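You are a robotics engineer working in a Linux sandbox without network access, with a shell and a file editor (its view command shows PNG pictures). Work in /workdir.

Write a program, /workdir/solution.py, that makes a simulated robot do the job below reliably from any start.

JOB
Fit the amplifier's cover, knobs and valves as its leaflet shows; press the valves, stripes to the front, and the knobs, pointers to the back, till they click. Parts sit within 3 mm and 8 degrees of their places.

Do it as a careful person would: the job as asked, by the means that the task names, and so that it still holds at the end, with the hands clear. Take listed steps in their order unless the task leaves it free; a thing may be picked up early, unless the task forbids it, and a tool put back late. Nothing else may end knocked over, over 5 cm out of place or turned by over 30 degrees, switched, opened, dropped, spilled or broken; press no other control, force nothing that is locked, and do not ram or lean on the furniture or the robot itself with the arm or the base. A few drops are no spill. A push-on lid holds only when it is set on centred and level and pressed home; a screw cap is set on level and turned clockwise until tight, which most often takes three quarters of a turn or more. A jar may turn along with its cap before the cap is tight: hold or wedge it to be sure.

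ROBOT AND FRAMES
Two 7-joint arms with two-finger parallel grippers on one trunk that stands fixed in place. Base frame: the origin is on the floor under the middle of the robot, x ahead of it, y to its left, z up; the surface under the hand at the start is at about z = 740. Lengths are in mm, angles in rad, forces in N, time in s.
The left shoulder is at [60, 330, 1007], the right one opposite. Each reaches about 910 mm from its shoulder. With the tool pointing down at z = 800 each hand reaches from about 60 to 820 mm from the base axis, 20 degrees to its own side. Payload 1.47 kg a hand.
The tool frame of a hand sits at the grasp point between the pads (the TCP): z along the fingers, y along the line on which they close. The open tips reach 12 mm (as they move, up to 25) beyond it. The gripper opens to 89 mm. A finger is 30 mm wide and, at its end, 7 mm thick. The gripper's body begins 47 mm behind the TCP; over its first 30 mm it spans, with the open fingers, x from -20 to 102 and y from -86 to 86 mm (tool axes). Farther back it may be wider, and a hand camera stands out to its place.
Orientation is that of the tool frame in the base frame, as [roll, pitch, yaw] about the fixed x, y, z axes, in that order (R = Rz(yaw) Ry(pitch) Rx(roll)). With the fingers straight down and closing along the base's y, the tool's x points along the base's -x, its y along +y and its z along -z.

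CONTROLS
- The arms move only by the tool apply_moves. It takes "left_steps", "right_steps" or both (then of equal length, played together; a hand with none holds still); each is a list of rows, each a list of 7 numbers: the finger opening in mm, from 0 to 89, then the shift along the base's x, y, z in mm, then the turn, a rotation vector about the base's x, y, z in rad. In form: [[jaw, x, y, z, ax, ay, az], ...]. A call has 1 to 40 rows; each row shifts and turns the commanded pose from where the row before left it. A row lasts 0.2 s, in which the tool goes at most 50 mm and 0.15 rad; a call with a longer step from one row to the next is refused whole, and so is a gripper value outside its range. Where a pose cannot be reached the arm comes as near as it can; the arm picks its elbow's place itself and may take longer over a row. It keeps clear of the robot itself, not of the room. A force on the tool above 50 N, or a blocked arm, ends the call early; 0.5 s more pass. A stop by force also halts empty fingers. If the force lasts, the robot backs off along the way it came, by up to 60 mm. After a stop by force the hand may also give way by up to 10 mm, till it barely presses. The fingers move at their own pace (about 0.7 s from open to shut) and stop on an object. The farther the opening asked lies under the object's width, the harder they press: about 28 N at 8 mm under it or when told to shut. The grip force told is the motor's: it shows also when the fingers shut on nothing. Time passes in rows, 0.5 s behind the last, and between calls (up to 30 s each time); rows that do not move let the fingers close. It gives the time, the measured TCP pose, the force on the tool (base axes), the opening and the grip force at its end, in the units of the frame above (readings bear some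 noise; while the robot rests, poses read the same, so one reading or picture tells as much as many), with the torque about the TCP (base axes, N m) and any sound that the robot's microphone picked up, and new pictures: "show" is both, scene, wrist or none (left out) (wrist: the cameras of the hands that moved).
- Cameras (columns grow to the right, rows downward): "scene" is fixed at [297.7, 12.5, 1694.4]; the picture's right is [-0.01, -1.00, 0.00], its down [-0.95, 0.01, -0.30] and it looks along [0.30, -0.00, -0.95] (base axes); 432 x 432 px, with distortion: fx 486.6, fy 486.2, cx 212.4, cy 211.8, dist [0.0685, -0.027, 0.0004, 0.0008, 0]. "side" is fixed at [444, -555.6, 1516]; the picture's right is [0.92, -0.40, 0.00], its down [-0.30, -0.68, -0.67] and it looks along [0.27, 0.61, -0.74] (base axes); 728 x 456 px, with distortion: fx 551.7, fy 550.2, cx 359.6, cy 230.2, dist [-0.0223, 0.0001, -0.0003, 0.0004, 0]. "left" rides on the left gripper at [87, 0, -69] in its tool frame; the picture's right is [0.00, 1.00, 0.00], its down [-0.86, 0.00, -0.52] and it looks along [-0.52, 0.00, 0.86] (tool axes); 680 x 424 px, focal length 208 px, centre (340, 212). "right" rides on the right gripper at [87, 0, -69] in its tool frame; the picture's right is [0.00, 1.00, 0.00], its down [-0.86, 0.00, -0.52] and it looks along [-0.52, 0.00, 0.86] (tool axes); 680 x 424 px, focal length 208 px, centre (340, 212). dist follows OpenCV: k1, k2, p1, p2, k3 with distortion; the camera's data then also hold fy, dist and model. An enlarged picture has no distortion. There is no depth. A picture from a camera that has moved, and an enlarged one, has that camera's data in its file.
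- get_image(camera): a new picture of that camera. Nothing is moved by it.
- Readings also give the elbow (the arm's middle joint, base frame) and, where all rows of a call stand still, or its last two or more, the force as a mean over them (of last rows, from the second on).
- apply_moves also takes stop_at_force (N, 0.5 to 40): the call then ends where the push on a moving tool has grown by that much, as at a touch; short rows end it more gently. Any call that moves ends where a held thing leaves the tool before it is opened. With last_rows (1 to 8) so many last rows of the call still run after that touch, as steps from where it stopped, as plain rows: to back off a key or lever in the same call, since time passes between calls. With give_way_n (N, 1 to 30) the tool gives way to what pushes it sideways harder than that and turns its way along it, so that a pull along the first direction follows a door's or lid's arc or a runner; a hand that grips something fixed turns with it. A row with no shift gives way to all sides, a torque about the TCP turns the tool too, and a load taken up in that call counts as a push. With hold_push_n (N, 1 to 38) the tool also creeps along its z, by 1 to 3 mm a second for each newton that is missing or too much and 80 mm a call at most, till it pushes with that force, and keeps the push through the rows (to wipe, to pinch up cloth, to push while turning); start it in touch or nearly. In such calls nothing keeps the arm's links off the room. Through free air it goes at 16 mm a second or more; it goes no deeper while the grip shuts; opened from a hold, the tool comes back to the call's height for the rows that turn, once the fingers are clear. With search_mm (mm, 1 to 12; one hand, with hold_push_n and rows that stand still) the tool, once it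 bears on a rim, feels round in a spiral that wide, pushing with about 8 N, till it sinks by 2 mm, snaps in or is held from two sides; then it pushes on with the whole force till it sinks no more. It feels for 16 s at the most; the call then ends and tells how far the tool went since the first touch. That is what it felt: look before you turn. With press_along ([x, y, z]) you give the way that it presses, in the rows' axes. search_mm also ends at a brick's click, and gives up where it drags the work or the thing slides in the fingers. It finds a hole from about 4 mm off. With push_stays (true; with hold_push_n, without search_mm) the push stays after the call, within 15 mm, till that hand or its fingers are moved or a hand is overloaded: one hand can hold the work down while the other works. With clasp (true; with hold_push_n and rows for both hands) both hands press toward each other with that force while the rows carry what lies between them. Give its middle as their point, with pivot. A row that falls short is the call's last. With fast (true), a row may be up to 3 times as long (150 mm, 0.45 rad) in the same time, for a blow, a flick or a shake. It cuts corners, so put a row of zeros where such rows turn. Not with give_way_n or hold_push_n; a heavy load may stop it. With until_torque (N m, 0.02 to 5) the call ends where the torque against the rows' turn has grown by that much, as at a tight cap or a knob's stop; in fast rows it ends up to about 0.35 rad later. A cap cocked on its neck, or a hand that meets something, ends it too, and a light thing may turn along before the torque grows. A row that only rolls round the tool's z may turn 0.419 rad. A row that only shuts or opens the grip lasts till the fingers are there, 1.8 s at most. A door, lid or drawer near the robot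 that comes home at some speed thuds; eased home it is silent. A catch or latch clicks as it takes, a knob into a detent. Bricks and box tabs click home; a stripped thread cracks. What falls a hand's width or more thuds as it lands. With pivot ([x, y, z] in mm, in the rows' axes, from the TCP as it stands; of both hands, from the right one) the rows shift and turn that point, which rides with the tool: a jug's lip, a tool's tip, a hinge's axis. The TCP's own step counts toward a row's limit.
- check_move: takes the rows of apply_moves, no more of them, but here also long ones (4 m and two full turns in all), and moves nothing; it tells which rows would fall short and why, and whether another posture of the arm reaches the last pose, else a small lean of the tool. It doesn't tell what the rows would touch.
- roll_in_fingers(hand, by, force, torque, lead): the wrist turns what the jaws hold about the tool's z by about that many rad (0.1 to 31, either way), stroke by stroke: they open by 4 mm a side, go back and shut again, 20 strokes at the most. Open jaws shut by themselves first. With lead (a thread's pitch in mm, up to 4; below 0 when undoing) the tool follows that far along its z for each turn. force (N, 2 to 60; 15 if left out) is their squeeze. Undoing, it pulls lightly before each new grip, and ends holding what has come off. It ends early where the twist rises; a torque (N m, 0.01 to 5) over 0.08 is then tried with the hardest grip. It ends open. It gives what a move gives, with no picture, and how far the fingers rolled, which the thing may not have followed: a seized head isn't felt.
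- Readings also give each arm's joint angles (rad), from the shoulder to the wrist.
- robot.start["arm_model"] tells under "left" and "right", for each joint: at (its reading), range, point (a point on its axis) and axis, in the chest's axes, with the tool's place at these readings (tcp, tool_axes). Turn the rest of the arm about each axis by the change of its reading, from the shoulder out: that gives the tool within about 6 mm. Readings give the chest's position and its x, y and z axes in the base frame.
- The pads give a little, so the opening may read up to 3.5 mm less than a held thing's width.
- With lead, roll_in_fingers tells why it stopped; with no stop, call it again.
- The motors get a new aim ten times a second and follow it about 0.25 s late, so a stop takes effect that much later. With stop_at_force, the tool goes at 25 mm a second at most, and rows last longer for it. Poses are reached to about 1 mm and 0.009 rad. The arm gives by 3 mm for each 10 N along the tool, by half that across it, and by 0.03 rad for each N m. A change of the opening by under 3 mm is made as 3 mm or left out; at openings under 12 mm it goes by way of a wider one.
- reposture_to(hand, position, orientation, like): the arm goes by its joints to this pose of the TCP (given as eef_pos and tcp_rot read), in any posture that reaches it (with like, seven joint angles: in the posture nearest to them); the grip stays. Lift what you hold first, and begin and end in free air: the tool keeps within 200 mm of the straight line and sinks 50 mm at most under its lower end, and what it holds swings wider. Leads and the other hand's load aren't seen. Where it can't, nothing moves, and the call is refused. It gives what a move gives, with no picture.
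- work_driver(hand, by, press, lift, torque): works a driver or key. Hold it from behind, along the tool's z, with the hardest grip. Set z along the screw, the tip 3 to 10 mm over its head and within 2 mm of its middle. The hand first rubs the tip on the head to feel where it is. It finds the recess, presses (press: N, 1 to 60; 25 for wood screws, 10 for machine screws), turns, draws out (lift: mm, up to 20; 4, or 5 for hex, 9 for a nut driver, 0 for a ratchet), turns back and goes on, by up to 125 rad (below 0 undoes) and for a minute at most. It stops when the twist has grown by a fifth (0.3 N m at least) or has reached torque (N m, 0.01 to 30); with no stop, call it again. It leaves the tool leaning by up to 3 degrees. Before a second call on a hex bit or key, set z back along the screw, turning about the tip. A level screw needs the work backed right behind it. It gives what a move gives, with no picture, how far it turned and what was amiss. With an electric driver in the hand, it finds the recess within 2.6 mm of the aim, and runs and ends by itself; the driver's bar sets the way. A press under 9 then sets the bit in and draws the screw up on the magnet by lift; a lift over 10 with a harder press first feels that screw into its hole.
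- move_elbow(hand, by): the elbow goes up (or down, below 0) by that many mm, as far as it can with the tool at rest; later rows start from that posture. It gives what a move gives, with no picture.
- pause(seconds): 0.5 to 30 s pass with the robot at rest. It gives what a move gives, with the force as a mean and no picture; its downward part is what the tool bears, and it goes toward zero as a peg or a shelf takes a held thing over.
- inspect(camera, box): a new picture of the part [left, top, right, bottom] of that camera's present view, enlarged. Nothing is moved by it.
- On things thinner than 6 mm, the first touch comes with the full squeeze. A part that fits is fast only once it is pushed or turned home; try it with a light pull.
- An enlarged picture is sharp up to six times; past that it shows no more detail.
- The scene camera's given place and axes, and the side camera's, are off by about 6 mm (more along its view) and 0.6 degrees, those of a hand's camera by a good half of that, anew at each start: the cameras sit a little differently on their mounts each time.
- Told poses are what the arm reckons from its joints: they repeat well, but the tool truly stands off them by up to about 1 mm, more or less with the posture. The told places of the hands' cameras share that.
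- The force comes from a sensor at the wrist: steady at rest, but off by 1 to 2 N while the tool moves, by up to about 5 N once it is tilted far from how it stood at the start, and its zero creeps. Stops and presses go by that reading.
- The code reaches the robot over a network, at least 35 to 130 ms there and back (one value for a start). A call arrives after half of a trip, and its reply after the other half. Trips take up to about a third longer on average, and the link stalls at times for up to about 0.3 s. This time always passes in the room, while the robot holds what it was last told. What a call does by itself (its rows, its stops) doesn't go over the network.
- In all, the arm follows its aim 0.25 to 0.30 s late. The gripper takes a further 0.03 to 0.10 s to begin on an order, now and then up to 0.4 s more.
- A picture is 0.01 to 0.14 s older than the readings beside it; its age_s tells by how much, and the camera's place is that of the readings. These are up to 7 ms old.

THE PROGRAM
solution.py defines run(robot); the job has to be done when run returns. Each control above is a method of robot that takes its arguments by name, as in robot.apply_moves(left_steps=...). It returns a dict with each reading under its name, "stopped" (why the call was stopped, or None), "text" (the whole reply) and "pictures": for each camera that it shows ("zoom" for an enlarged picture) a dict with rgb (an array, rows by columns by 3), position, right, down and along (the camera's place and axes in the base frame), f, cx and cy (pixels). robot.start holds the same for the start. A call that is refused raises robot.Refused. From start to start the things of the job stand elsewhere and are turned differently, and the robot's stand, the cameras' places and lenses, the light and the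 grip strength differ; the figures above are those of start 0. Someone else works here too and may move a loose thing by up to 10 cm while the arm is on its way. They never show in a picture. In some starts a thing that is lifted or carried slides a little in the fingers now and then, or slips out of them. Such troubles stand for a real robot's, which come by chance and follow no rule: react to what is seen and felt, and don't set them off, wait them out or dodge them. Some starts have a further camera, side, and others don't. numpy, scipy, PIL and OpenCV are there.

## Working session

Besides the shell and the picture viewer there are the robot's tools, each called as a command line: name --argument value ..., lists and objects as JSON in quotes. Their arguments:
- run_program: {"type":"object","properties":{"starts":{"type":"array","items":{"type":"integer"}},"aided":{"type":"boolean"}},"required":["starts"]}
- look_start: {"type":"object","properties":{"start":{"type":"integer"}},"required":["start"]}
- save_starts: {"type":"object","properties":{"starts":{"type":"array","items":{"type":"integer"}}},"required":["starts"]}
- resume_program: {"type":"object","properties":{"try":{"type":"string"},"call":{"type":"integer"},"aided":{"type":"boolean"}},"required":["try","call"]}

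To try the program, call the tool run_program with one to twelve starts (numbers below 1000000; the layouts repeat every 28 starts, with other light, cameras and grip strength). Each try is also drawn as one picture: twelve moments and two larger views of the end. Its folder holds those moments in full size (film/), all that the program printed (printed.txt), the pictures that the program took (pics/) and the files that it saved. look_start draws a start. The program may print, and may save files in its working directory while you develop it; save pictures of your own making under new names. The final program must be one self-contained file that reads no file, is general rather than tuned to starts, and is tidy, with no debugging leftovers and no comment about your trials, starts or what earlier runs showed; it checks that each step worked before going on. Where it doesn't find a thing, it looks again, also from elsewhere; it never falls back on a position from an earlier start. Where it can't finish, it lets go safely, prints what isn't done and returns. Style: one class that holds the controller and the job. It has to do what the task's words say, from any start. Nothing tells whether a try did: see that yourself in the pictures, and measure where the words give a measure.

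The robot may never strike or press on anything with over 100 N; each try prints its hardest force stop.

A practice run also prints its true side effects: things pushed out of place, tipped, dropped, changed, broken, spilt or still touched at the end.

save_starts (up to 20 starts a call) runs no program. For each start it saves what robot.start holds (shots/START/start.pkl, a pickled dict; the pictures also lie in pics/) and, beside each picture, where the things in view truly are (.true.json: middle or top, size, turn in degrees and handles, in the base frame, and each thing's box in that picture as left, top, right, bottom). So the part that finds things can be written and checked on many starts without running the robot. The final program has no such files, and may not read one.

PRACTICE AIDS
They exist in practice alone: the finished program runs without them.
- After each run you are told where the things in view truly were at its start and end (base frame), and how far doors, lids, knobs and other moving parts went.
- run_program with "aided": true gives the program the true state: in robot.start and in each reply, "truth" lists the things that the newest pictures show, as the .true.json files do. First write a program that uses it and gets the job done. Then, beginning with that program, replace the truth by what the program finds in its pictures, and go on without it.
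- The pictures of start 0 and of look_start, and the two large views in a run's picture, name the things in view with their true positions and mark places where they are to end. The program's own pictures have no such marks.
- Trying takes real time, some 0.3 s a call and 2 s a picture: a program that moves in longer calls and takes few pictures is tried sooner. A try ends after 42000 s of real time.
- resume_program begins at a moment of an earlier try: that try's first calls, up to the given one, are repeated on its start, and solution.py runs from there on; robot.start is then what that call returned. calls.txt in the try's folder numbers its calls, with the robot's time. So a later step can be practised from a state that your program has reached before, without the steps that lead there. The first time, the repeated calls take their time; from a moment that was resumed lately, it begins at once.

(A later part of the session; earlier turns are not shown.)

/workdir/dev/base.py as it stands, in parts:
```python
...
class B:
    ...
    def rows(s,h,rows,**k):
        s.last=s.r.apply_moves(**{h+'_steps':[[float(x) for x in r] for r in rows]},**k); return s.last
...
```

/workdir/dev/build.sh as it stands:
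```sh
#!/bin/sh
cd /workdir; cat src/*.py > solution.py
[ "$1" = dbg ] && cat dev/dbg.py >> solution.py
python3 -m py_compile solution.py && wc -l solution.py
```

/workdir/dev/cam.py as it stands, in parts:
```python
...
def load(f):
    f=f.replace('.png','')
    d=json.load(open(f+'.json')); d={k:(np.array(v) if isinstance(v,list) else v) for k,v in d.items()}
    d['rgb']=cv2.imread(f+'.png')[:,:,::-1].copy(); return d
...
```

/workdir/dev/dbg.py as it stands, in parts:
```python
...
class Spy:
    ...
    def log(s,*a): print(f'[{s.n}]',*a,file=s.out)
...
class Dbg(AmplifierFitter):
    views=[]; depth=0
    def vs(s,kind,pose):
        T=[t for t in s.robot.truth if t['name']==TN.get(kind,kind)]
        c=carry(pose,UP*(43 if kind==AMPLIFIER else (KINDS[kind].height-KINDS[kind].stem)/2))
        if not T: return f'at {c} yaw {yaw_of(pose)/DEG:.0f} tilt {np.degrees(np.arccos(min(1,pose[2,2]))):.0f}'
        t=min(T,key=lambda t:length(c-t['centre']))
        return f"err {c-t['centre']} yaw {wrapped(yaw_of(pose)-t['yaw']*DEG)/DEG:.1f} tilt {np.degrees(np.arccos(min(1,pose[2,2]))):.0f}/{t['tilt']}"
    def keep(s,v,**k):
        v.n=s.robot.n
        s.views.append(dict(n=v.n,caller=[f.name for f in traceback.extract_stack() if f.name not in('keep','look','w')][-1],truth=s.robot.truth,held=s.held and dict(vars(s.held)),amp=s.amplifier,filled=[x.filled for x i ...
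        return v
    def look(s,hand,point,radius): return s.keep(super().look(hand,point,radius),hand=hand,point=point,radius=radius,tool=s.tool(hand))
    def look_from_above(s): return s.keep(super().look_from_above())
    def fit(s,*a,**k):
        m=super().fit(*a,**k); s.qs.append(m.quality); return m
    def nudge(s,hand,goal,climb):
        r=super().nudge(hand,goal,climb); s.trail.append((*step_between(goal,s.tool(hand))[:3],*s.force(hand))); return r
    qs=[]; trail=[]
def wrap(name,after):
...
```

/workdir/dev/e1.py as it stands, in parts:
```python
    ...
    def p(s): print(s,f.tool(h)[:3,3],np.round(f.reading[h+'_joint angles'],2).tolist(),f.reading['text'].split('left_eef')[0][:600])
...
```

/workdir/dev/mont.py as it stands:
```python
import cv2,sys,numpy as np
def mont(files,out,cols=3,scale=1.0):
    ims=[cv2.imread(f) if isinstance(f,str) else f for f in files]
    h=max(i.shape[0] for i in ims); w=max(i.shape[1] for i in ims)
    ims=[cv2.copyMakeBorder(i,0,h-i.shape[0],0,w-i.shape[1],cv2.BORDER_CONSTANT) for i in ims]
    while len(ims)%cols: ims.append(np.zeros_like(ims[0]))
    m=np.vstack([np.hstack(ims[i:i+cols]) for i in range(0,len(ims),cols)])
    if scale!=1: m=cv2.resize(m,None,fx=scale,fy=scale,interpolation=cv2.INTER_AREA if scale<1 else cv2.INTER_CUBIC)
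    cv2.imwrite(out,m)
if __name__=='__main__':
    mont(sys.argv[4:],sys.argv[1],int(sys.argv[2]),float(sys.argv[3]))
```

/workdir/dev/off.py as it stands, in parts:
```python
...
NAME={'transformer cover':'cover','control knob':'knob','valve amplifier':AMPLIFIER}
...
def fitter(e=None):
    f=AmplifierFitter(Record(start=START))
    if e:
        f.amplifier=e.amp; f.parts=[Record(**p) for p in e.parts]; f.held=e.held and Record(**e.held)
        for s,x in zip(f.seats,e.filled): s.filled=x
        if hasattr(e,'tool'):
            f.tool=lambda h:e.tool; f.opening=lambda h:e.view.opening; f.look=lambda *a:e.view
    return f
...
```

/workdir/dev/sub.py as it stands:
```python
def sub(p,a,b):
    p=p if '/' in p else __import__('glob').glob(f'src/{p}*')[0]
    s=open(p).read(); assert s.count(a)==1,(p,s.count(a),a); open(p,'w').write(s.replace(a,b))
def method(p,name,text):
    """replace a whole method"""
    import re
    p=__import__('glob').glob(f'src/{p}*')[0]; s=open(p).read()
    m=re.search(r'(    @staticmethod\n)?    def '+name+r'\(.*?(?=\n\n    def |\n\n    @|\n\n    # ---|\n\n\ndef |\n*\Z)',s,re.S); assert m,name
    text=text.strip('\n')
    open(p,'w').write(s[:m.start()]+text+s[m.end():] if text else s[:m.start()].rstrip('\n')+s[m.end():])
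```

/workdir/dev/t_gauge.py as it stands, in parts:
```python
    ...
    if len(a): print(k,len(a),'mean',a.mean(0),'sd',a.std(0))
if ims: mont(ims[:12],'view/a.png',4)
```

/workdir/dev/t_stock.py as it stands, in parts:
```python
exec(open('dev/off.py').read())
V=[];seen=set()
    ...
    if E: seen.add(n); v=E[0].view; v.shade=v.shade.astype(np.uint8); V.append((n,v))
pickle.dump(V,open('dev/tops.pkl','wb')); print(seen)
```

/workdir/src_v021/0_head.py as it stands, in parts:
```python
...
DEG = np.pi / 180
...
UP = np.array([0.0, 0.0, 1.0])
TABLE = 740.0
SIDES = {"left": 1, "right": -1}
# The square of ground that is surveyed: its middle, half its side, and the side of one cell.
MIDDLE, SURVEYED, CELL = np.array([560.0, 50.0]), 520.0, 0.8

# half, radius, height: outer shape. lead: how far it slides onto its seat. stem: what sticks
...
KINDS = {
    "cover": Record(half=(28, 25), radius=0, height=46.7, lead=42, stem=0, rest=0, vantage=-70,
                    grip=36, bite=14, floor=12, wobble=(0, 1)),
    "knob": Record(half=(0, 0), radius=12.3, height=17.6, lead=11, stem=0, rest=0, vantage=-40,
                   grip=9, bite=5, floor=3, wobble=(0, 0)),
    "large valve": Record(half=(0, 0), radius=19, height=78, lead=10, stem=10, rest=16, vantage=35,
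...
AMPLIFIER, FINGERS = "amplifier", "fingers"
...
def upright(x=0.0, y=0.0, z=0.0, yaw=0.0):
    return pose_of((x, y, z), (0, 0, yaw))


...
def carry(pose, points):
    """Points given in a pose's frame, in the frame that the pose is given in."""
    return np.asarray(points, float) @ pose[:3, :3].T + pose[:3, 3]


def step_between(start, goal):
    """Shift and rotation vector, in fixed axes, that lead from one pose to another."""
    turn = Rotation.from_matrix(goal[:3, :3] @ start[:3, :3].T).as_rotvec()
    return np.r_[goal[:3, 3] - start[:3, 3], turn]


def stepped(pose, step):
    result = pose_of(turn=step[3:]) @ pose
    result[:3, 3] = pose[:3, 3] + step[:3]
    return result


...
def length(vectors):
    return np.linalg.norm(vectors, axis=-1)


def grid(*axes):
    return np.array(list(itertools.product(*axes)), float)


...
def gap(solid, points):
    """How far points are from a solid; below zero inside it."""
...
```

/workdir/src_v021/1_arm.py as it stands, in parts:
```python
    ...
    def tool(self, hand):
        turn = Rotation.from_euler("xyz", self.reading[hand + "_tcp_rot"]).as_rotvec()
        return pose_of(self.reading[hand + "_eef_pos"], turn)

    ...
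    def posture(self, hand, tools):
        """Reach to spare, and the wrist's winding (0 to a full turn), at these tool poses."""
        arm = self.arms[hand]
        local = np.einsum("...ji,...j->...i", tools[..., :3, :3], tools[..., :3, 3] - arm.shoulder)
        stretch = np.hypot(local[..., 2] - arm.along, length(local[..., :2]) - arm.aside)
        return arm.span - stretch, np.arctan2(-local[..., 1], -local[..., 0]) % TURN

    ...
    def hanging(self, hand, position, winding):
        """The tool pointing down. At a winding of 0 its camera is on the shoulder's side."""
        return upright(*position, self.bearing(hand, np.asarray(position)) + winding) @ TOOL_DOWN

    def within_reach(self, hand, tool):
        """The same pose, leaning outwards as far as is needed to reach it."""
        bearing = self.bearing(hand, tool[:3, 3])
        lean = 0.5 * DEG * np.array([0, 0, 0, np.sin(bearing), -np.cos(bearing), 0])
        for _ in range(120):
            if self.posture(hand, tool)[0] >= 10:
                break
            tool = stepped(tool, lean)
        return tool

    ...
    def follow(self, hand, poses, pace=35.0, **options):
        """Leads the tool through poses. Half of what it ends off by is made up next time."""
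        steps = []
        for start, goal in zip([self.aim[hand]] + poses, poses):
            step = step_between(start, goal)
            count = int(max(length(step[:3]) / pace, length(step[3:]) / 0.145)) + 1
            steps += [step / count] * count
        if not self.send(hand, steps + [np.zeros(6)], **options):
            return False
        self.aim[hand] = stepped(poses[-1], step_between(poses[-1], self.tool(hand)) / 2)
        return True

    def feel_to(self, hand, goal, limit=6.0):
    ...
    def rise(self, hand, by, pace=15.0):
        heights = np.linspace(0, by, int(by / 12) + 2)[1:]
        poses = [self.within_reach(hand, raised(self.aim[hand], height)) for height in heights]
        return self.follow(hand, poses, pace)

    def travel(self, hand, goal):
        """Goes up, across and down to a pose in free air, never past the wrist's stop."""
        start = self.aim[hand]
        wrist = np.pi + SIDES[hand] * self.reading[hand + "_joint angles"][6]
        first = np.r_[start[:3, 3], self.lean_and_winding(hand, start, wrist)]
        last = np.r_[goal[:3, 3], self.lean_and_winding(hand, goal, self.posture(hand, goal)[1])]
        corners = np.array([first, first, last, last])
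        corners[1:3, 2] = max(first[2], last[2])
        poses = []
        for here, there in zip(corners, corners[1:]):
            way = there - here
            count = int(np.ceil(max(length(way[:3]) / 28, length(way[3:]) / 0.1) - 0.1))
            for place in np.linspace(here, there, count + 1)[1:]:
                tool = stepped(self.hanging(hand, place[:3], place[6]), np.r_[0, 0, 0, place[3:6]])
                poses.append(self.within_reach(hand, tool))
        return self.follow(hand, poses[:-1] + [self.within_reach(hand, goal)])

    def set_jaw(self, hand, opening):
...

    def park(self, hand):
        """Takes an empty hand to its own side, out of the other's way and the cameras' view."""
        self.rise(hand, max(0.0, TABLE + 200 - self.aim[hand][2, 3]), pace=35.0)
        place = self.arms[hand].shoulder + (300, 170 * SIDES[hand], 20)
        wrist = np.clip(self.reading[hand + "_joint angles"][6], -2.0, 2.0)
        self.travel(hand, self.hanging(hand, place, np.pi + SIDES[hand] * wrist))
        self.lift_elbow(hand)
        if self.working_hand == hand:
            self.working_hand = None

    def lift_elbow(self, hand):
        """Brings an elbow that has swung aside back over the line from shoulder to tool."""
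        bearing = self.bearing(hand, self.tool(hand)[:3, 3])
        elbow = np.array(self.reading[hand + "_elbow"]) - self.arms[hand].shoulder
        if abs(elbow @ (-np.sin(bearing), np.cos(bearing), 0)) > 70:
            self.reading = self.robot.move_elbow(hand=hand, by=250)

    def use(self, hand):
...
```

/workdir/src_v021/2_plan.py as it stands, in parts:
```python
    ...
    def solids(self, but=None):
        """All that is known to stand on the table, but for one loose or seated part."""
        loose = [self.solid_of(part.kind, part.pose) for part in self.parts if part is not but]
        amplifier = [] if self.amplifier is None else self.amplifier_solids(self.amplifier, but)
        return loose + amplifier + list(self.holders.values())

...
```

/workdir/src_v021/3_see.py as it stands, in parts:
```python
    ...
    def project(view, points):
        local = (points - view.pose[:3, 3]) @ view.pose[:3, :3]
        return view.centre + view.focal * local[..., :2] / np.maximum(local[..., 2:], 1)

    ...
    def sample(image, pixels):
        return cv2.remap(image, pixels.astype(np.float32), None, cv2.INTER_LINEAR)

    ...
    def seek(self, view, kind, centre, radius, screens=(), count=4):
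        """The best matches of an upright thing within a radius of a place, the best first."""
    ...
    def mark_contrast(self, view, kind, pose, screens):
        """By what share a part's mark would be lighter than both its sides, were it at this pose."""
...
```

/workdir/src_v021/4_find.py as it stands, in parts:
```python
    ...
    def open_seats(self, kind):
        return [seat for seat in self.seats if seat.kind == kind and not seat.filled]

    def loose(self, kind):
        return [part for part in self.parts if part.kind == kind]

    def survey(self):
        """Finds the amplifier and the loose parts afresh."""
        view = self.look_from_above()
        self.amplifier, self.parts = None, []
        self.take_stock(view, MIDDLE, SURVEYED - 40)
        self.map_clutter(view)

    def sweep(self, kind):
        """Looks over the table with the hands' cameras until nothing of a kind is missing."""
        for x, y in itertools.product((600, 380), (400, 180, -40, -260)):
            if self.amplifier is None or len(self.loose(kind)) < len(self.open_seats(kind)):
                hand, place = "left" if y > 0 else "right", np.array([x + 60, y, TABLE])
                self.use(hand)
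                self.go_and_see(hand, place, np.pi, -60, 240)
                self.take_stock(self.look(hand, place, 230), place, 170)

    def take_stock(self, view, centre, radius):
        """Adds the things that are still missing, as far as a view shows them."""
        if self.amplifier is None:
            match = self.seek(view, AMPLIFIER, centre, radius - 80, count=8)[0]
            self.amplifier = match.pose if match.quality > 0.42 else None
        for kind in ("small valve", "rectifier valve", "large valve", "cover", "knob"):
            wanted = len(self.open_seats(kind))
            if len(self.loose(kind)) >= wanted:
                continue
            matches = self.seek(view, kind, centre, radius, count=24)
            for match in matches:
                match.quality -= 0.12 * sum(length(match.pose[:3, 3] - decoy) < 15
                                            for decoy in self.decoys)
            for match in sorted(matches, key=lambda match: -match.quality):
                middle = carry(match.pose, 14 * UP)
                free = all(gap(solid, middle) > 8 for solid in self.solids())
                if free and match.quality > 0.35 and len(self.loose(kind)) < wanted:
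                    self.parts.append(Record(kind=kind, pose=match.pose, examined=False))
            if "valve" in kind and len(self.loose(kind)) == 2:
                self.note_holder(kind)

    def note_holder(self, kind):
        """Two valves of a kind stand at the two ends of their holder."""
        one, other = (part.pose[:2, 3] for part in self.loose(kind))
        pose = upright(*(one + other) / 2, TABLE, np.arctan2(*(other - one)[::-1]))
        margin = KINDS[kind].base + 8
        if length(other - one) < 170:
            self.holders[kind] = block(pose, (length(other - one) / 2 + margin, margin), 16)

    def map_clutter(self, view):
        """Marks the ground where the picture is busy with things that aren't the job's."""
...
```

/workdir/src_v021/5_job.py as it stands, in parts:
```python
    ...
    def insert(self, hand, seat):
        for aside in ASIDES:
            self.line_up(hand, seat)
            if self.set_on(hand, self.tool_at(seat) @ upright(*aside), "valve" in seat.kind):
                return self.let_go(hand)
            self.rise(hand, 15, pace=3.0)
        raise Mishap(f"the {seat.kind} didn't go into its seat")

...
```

```bash
cd /workdir && python3 - <<'E'
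import sys; sys.path.insert(0,'dev')
from sub import *
method('4_','take_stock','''
    def take_stock(self, view, centre, radius):
        """Adds the things that are still missing, as far as a view shows them."""
        if self.amplifier is None:
            match = self.seek(view, AMPLIFIER, centre, radius - 80, count=8)[0]
            if match.quality < 0.42:
                return
            self.amplifier = match.pose
        for kind in ("small valve", "rectifier valve", "large valve", "cover", "knob"):
            matches = self.seek(view, kind, centre, radius, count=24) if self.missing(kind) else []
            rated = [(self.credit(view, kind, match), match.pose) for match in matches]
            for credit, pose in sorted(rated, key=lambda rating: -rating[0]):
                free = all(gap(solid, carry(pose, 14 * UP)) > 8 for solid in self.solids())
                if free and credit > 0.35 and self.missing(kind):
                    self.parts.append(Record(kind=kind, pose=pose, examined=False))
            if "valve" in kind and len(self.loose(kind)) == 2:
                self.note_holder(kind)

    def credit(self, view, kind, match):
        """How far a match is to be trusted: a part lies within reach, and a knob has a pointer."""
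        place = match.pose[:3, 3]
        if all(length((place - arm.shoulder)[:2]) > REACH for arm in self.arms.values()):
            return 0.0
        credit = match.quality - 0.12 * sum(length(place - decoy) < 15 for decoy in self.decoys)
        if kind == "knob":
            contrasts = [self.mark_contrast(view, kind, match.pose @ upright(yaw=yaw), ())
                         for yaw in np.arange(0, 360, 6) * DEG]
            credit += min(max(contrasts), 0.45) - 0.27
        return credit
''')
sub('4_','''    def survey(self):''','''    def missing(self, kind):
        return len(self.loose(kind)) < len(self.open_seats(kind))

    def survey(self):''')
sub('4_','''        self.take_stock(view, MIDDLE, SURVEYED - 40)
''','''        self.take_stock(view, MIDDLE, SURVEYED - 40)
''')
sub('4_','if self.amplifier is None or len(self.loose(kind)) < len(self.open_seats(kind)):','if self.missing(kind):')
sub('0_','''SIDES = {"left": 1, "right": -1}
''','''SIDES = {"left": 1, "right": -1}
# How far from a shoulder a thing on the table can be taken, and how far the tool may lean.
REACH, MOST_LEAN = 830.0, 45 * DEG
''')
sub('1_','''            if self.posture(hand, tool)[0] >= 10:
''','''            outwards = tool[:2, 2] @ (np.cos(bearing), np.sin(bearing))
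            if self.posture(hand, tool)[0] >= 10 or outwards > np.sin(MOST_LEAN):
''')
sub('1_','''        """Goes up, across and down to a pose in free air, never past the wrist's stop."""''','''        """Goes up, across and down, never past the wrist's stop. Tells whether it arrived."""''')
sub('1_','''        return self.follow(hand, poses[:-1] + [self.within_reach(hand, goal)])
''','''        return self.follow(hand, poses[:-1] + [self.within_reach(hand, goal)])
''')
sub('1_','''        """Leads the tool through poses. Half of what it ends off by is made up next time."""''','''        """Leads the tool through poses and tells whether it arrived.

        Half of what it ends off by is made up in the next move.
        """''')
sub('1_','''        self.aim[hand] = stepped(poses[-1], step_between(poses[-1], self.tool(hand)) / 2)
        return True
''','''        miss = step_between(self.tool(hand), poses[-1])
        arrived = length(miss[:3]) < 20 and length(miss[3:]) < 0.2
        self.aim[hand] = stepped(self.tool(hand), arrived * miss / 2)
        return arrived
''')
method('1_','park','''
    def park(self, hand):
        """Takes an empty hand to its own side, out of the other's way and the cameras' view."""
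        self.rise(hand, max(0.0, TABLE + 200 - self.aim[hand][2, 3]), pace=35.0)
        place = self.arms[hand].shoulder + (300, 170 * SIDES[hand], 20)
        wrist = float(np.clip(self.reading[hand + "_joint angles"][6], -2.0, 2.0))
        goal = self.hanging(hand, place, np.pi + SIDES[hand] * wrist)
        if not self.travel(hand, goal):
            self.reading = self.robot.reposture_to(
                hand=hand, position=place.tolist(),
                orientation=Rotation.from_matrix(goal[:3, :3]).as_euler("xyz").tolist(),
                like=[*self.robot.start[hand + "_joint angles"][:6], wrist])
            self.aim[hand] = self.tool(hand)
        self.lift_elbow(hand)
        if self.working_hand == hand:
            self.working_hand = None
''')
sub('dev/dbg.py','''    qs=[]; trail=[]''','''    def follow(s,hand,poses,*a,**k):
        r=super().follow(hand,poses,*a,**k); m=step_between(poses[-1],s.tool(hand))
        if not s.reading['stopped'] and (length(m[:3])>6 or length(m[3:])>.05): s.robot.log('NOTE short',m[:3],m[3:]/DEG,[f.name for f in traceback.extract_stack()][-4:-1])
        return r
    qs=[]; trail=[]''')
E
cat > dev/t_k.py <<'E'
exec(open('dev/off.py').read())
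for n,v in pickle.load(open('dev/tops.pkl','rb'))[int(sys.argv[1])::2]:
    v=Record(**{**vars(v),'shade':v.shade.astype(np.float32),'slopes':{}}); f=fitter()
    T=json.load(open(glob.glob(f'shots/{n%28}/pics/*scene*true.json')[0]))['things']
    R=[]; cr=f.credit
    def w(v,k,m):
        c=cr(v,k,m); R.append((k,c,m.pose)); return c
    f.credit=w; t0=time.time(); f.take_stock(v,MIDDLE,480); o=[]
    for k in KINDS:
        ok=lambda p:any(NAME.get(t['name'],t['name'])==k and length(p[:2,3]-t['centre'][:2])<32 for t in T)
        got=[c for kk,c,p in R if kk==k and any(p is q.pose for q in f.parts) and ok(p)]
        bad=[c for kk,c,p in R if kk==k and all(gap(s,carry(p,14*UP))>8 for s in f.solids())]
        o.append(f"{k[0]}{len(got)}:{min(got,default=0):.2f}/{max(bad,default=0):.2f}".replace('0.','.'))
    print(n,*o,round(time.time()-t0))
E
python3 dev/t_k.py 0 > /tmp/a & python3 dev/t_k.py 1; wait; cat /tmp/a
```

```text
4 c1:.99/.48 k2:.98/.16 l2:.60/.35 s2:.88/.57 r1:.80/.49 49
15 c1:.85/.51 k2:.96/.21 l2:.76/.28 s2:.82/.45 r1:.94/.40 44
13 c1:.65/.45 k2:.77/.17 l2:.75/.29 s2:.88/.44 r1:.91/.48 48
11 c1:.66/.32 k2:.88/.17 l2:.80/.32 s2:.85/.38 r1:.85/.48 49
7 c1:.56/.41 k2:.40/.18 l2:.79/.46 s2:.86/.58 r1:.88/.43 48
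5 c1:.79/.37 k2:.77/.22 l2:.66/.32 s2:.77/.38 r1:.74/.53 48
1 c1:.73/.42 k2:.59/.00 l2:.86/.50 s2:.83/.46 r1:.91/.46 47
2 c1:.82/.40 k2:.99/.15 l2:.71/.32 s2:.78/.37 r1:.63/.49 47
9 c1:.71/.52 k2:.77/.10 l2:.85/.37 s2:.77/.55 r1:.82/.52 47
3 c1:.86/.38 k2:.72/.20 l2:.74/.41 s2:.79/.38 r1:.80/.54 45
14 c1:.48/.40 k2:.93/.23 l2:.56/.41 s2:.88/.41 r1:.71/.46 45
12 c1:.87/.42 k2:.57/.25 l2:.88/.35 s2:.73/.42 r1:.86/.49 46
8 c1:.74/.49 k2:.86/.13 l2:.86/.33 s2:.86/.45 r1:.91/.48 45
6 c1:.85/.45 k2:.85/.24 l2:.72/.35 s2:.75/.38 r1:.82/.48 46
10 c1:.63/.42 k2:.86/.19 l2:.91/.41 s2:.80/.52 r1:.88/.61 47
0 c1:.70/.29 k2:.98/.22 l2:.71/.37 s2:.89/.32 r1:.85/.47 47
```

```bash
cd /workdir && cat > dev/t_k.py <<'E'
exec(open('dev/off.py').read())
out=[]
for n,v in pickle.load(open('dev/tops.pkl','rb'))[int(sys.argv[1])::2]:
    v=Record(**{**vars(v),'shade':v.shade.astype(np.float32),'slopes':{}}); f=fitter()
    T=json.load(open(glob.glob(f'shots/{n%28}/pics/*scene*true.json')[0]))['things']
    R=[]; cr=f.credit
    def w(v,k,m):
        c=cr(v,k,m); R.append((k,c,m)); return c
    f.credit=w; f.take_stock(v,MIDDLE,480)
    out+=[(n,k,c,m,any(m.pose is q.pose for q in f.parts)) for k,c,m in R if c>.3 and (any(m.pose is q.pose for q in f.parts) or all(gap(s,carry(m.pose,14*UP))>8 for s in f.solids()))]
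pickle.dump(out,open(f'/tmp/c{sys.argv[1]}.pkl','wb'))
E
python3 dev/t_k.py 0 & python3 dev/t_k.py 1; wait; cat > dev/t_k2.py <<'E'
exec(open('dev/off.py').read())
C=pickle.load(open('/tmp/c0.pkl','rb'))+pickle.load(open('/tmp/c1.pkl','rb')); V=dict(pickle.load(open('dev/tops.pkl','rb'))); f=fitter(); rows=[]
for k in ('cover','large valve','small valve','rectifier valve'):
    t=sorted([c for c in C if c[1]==k and c[4]],key=lambda c:c[2])[:3]; b=sorted([c for c in C if c[1]==k and not c[4]],key=lambda c:-c[2])[:8]; r=[]
    for n,k,c,m,ok in t+b:
        v=V[n]; u=f.project(v,carry(m.pose,20*UP)); im=cv2.getRectSubPix(v.shade,(140,140),tuple(u)); cv2.putText(im,f'{n} {c:.2f}',(2,12),0,.4,255,1); r.append(im)
    rows.append(np.hstack(r))
cv2.imwrite('view/a.png',np.vstack(rows))
E
python3 dev/t_k2.py
```

```text
(no output)
```

View /workdir/view/a.png

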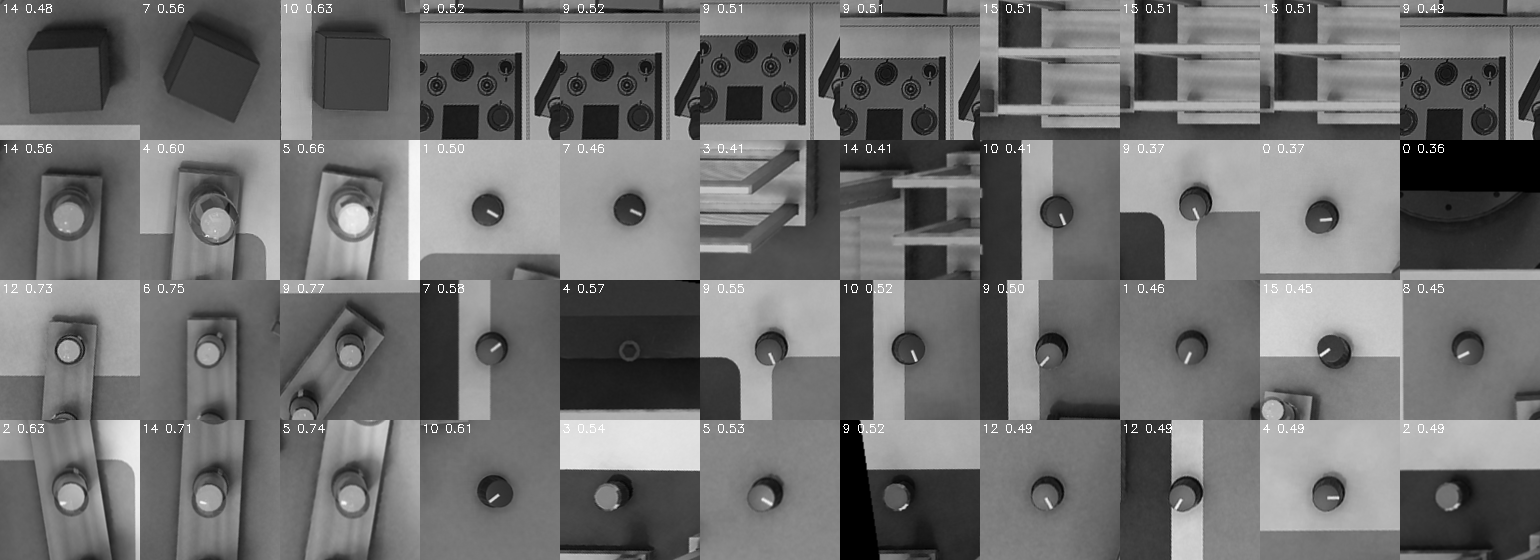

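```bash
cd /workdir && python3 - <<'E'
import sys; sys.path.insert(0,'dev')
from sub import *
method('4_','credit','''
    def credit(self, view, kind, match):
        """How far a match is to be trusted.

        A part lies within reach, a knob shows its pointer, and the cover's top is plain.
        """
        place = match.pose[:3, 3]
        nearest = min(length((place - arm.shoulder)[:2]) for arm in self.arms.values())
        if nearest > REACH or place[0] < 200:
            return 0.0
        credit = match.quality - 0.12 * sum(length(place - decoy) < 15 for decoy in self.decoys)
        if kind == "knob":
            contrasts = [self.mark_contrast(view, kind, match.pose @ upright(yaw=yaw), ())
                         for yaw in np.arange(0, 360, 6) * DEG]
            return credit + min(max(contrasts), 0.45) - 0.27
        if kind == "cover":
            top = carry(match.pose, grid(*[np.arange(-18, 19, 2)] * 2, [KINDS[kind].height]))
            slopes = self.sample(self.slopes(view, 1.4), self.project(view, top[None]))
            return credit - 2 * np.mean(length(slopes) > 0.06)
        return credit - 0.1
''')
E
cat > dev/t_k2.py <<'E'
exec(open('dev/off.py').read())
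C=pickle.load(open('/tmp/c0.pkl','rb'))+pickle.load(open('/tmp/c1.pkl','rb')); V=dict(pickle.load(open('dev/tops.pkl','rb'))); f=fitter()
for n,v in V.items():
    v=Record(**{**vars(v),'shade':v.shade.astype(np.float32),'slopes':{}})
    r=[(f.credit(v,k,m),ok) for nn,k,c,m,ok in C if nn==n and k=='cover']; print(n,f'{max(c for c,ok in r if ok):.2f}/{max([c for c,ok in r if not ok],default=0):.2f}',end='  ')
E
python3 dev/t_k2.py; dev/build.sh dbg
```

```text
9 0.71/-0.37  4 0.99/-0.38  3 0.86/-0.09  15 0.85/-0.65  14 0.48/-0.18  13 0.65/0.14  12 0.87/0.20  11 0.66/-0.76  8 0.74/0.30  7 0.56/0.33  6 0.85/0.04  5 0.79/0.34  10 0.63/0.34  1 0.73/-0.08  0 0.70/0.00  2 0.82/-0.03  1431 solution.py
```

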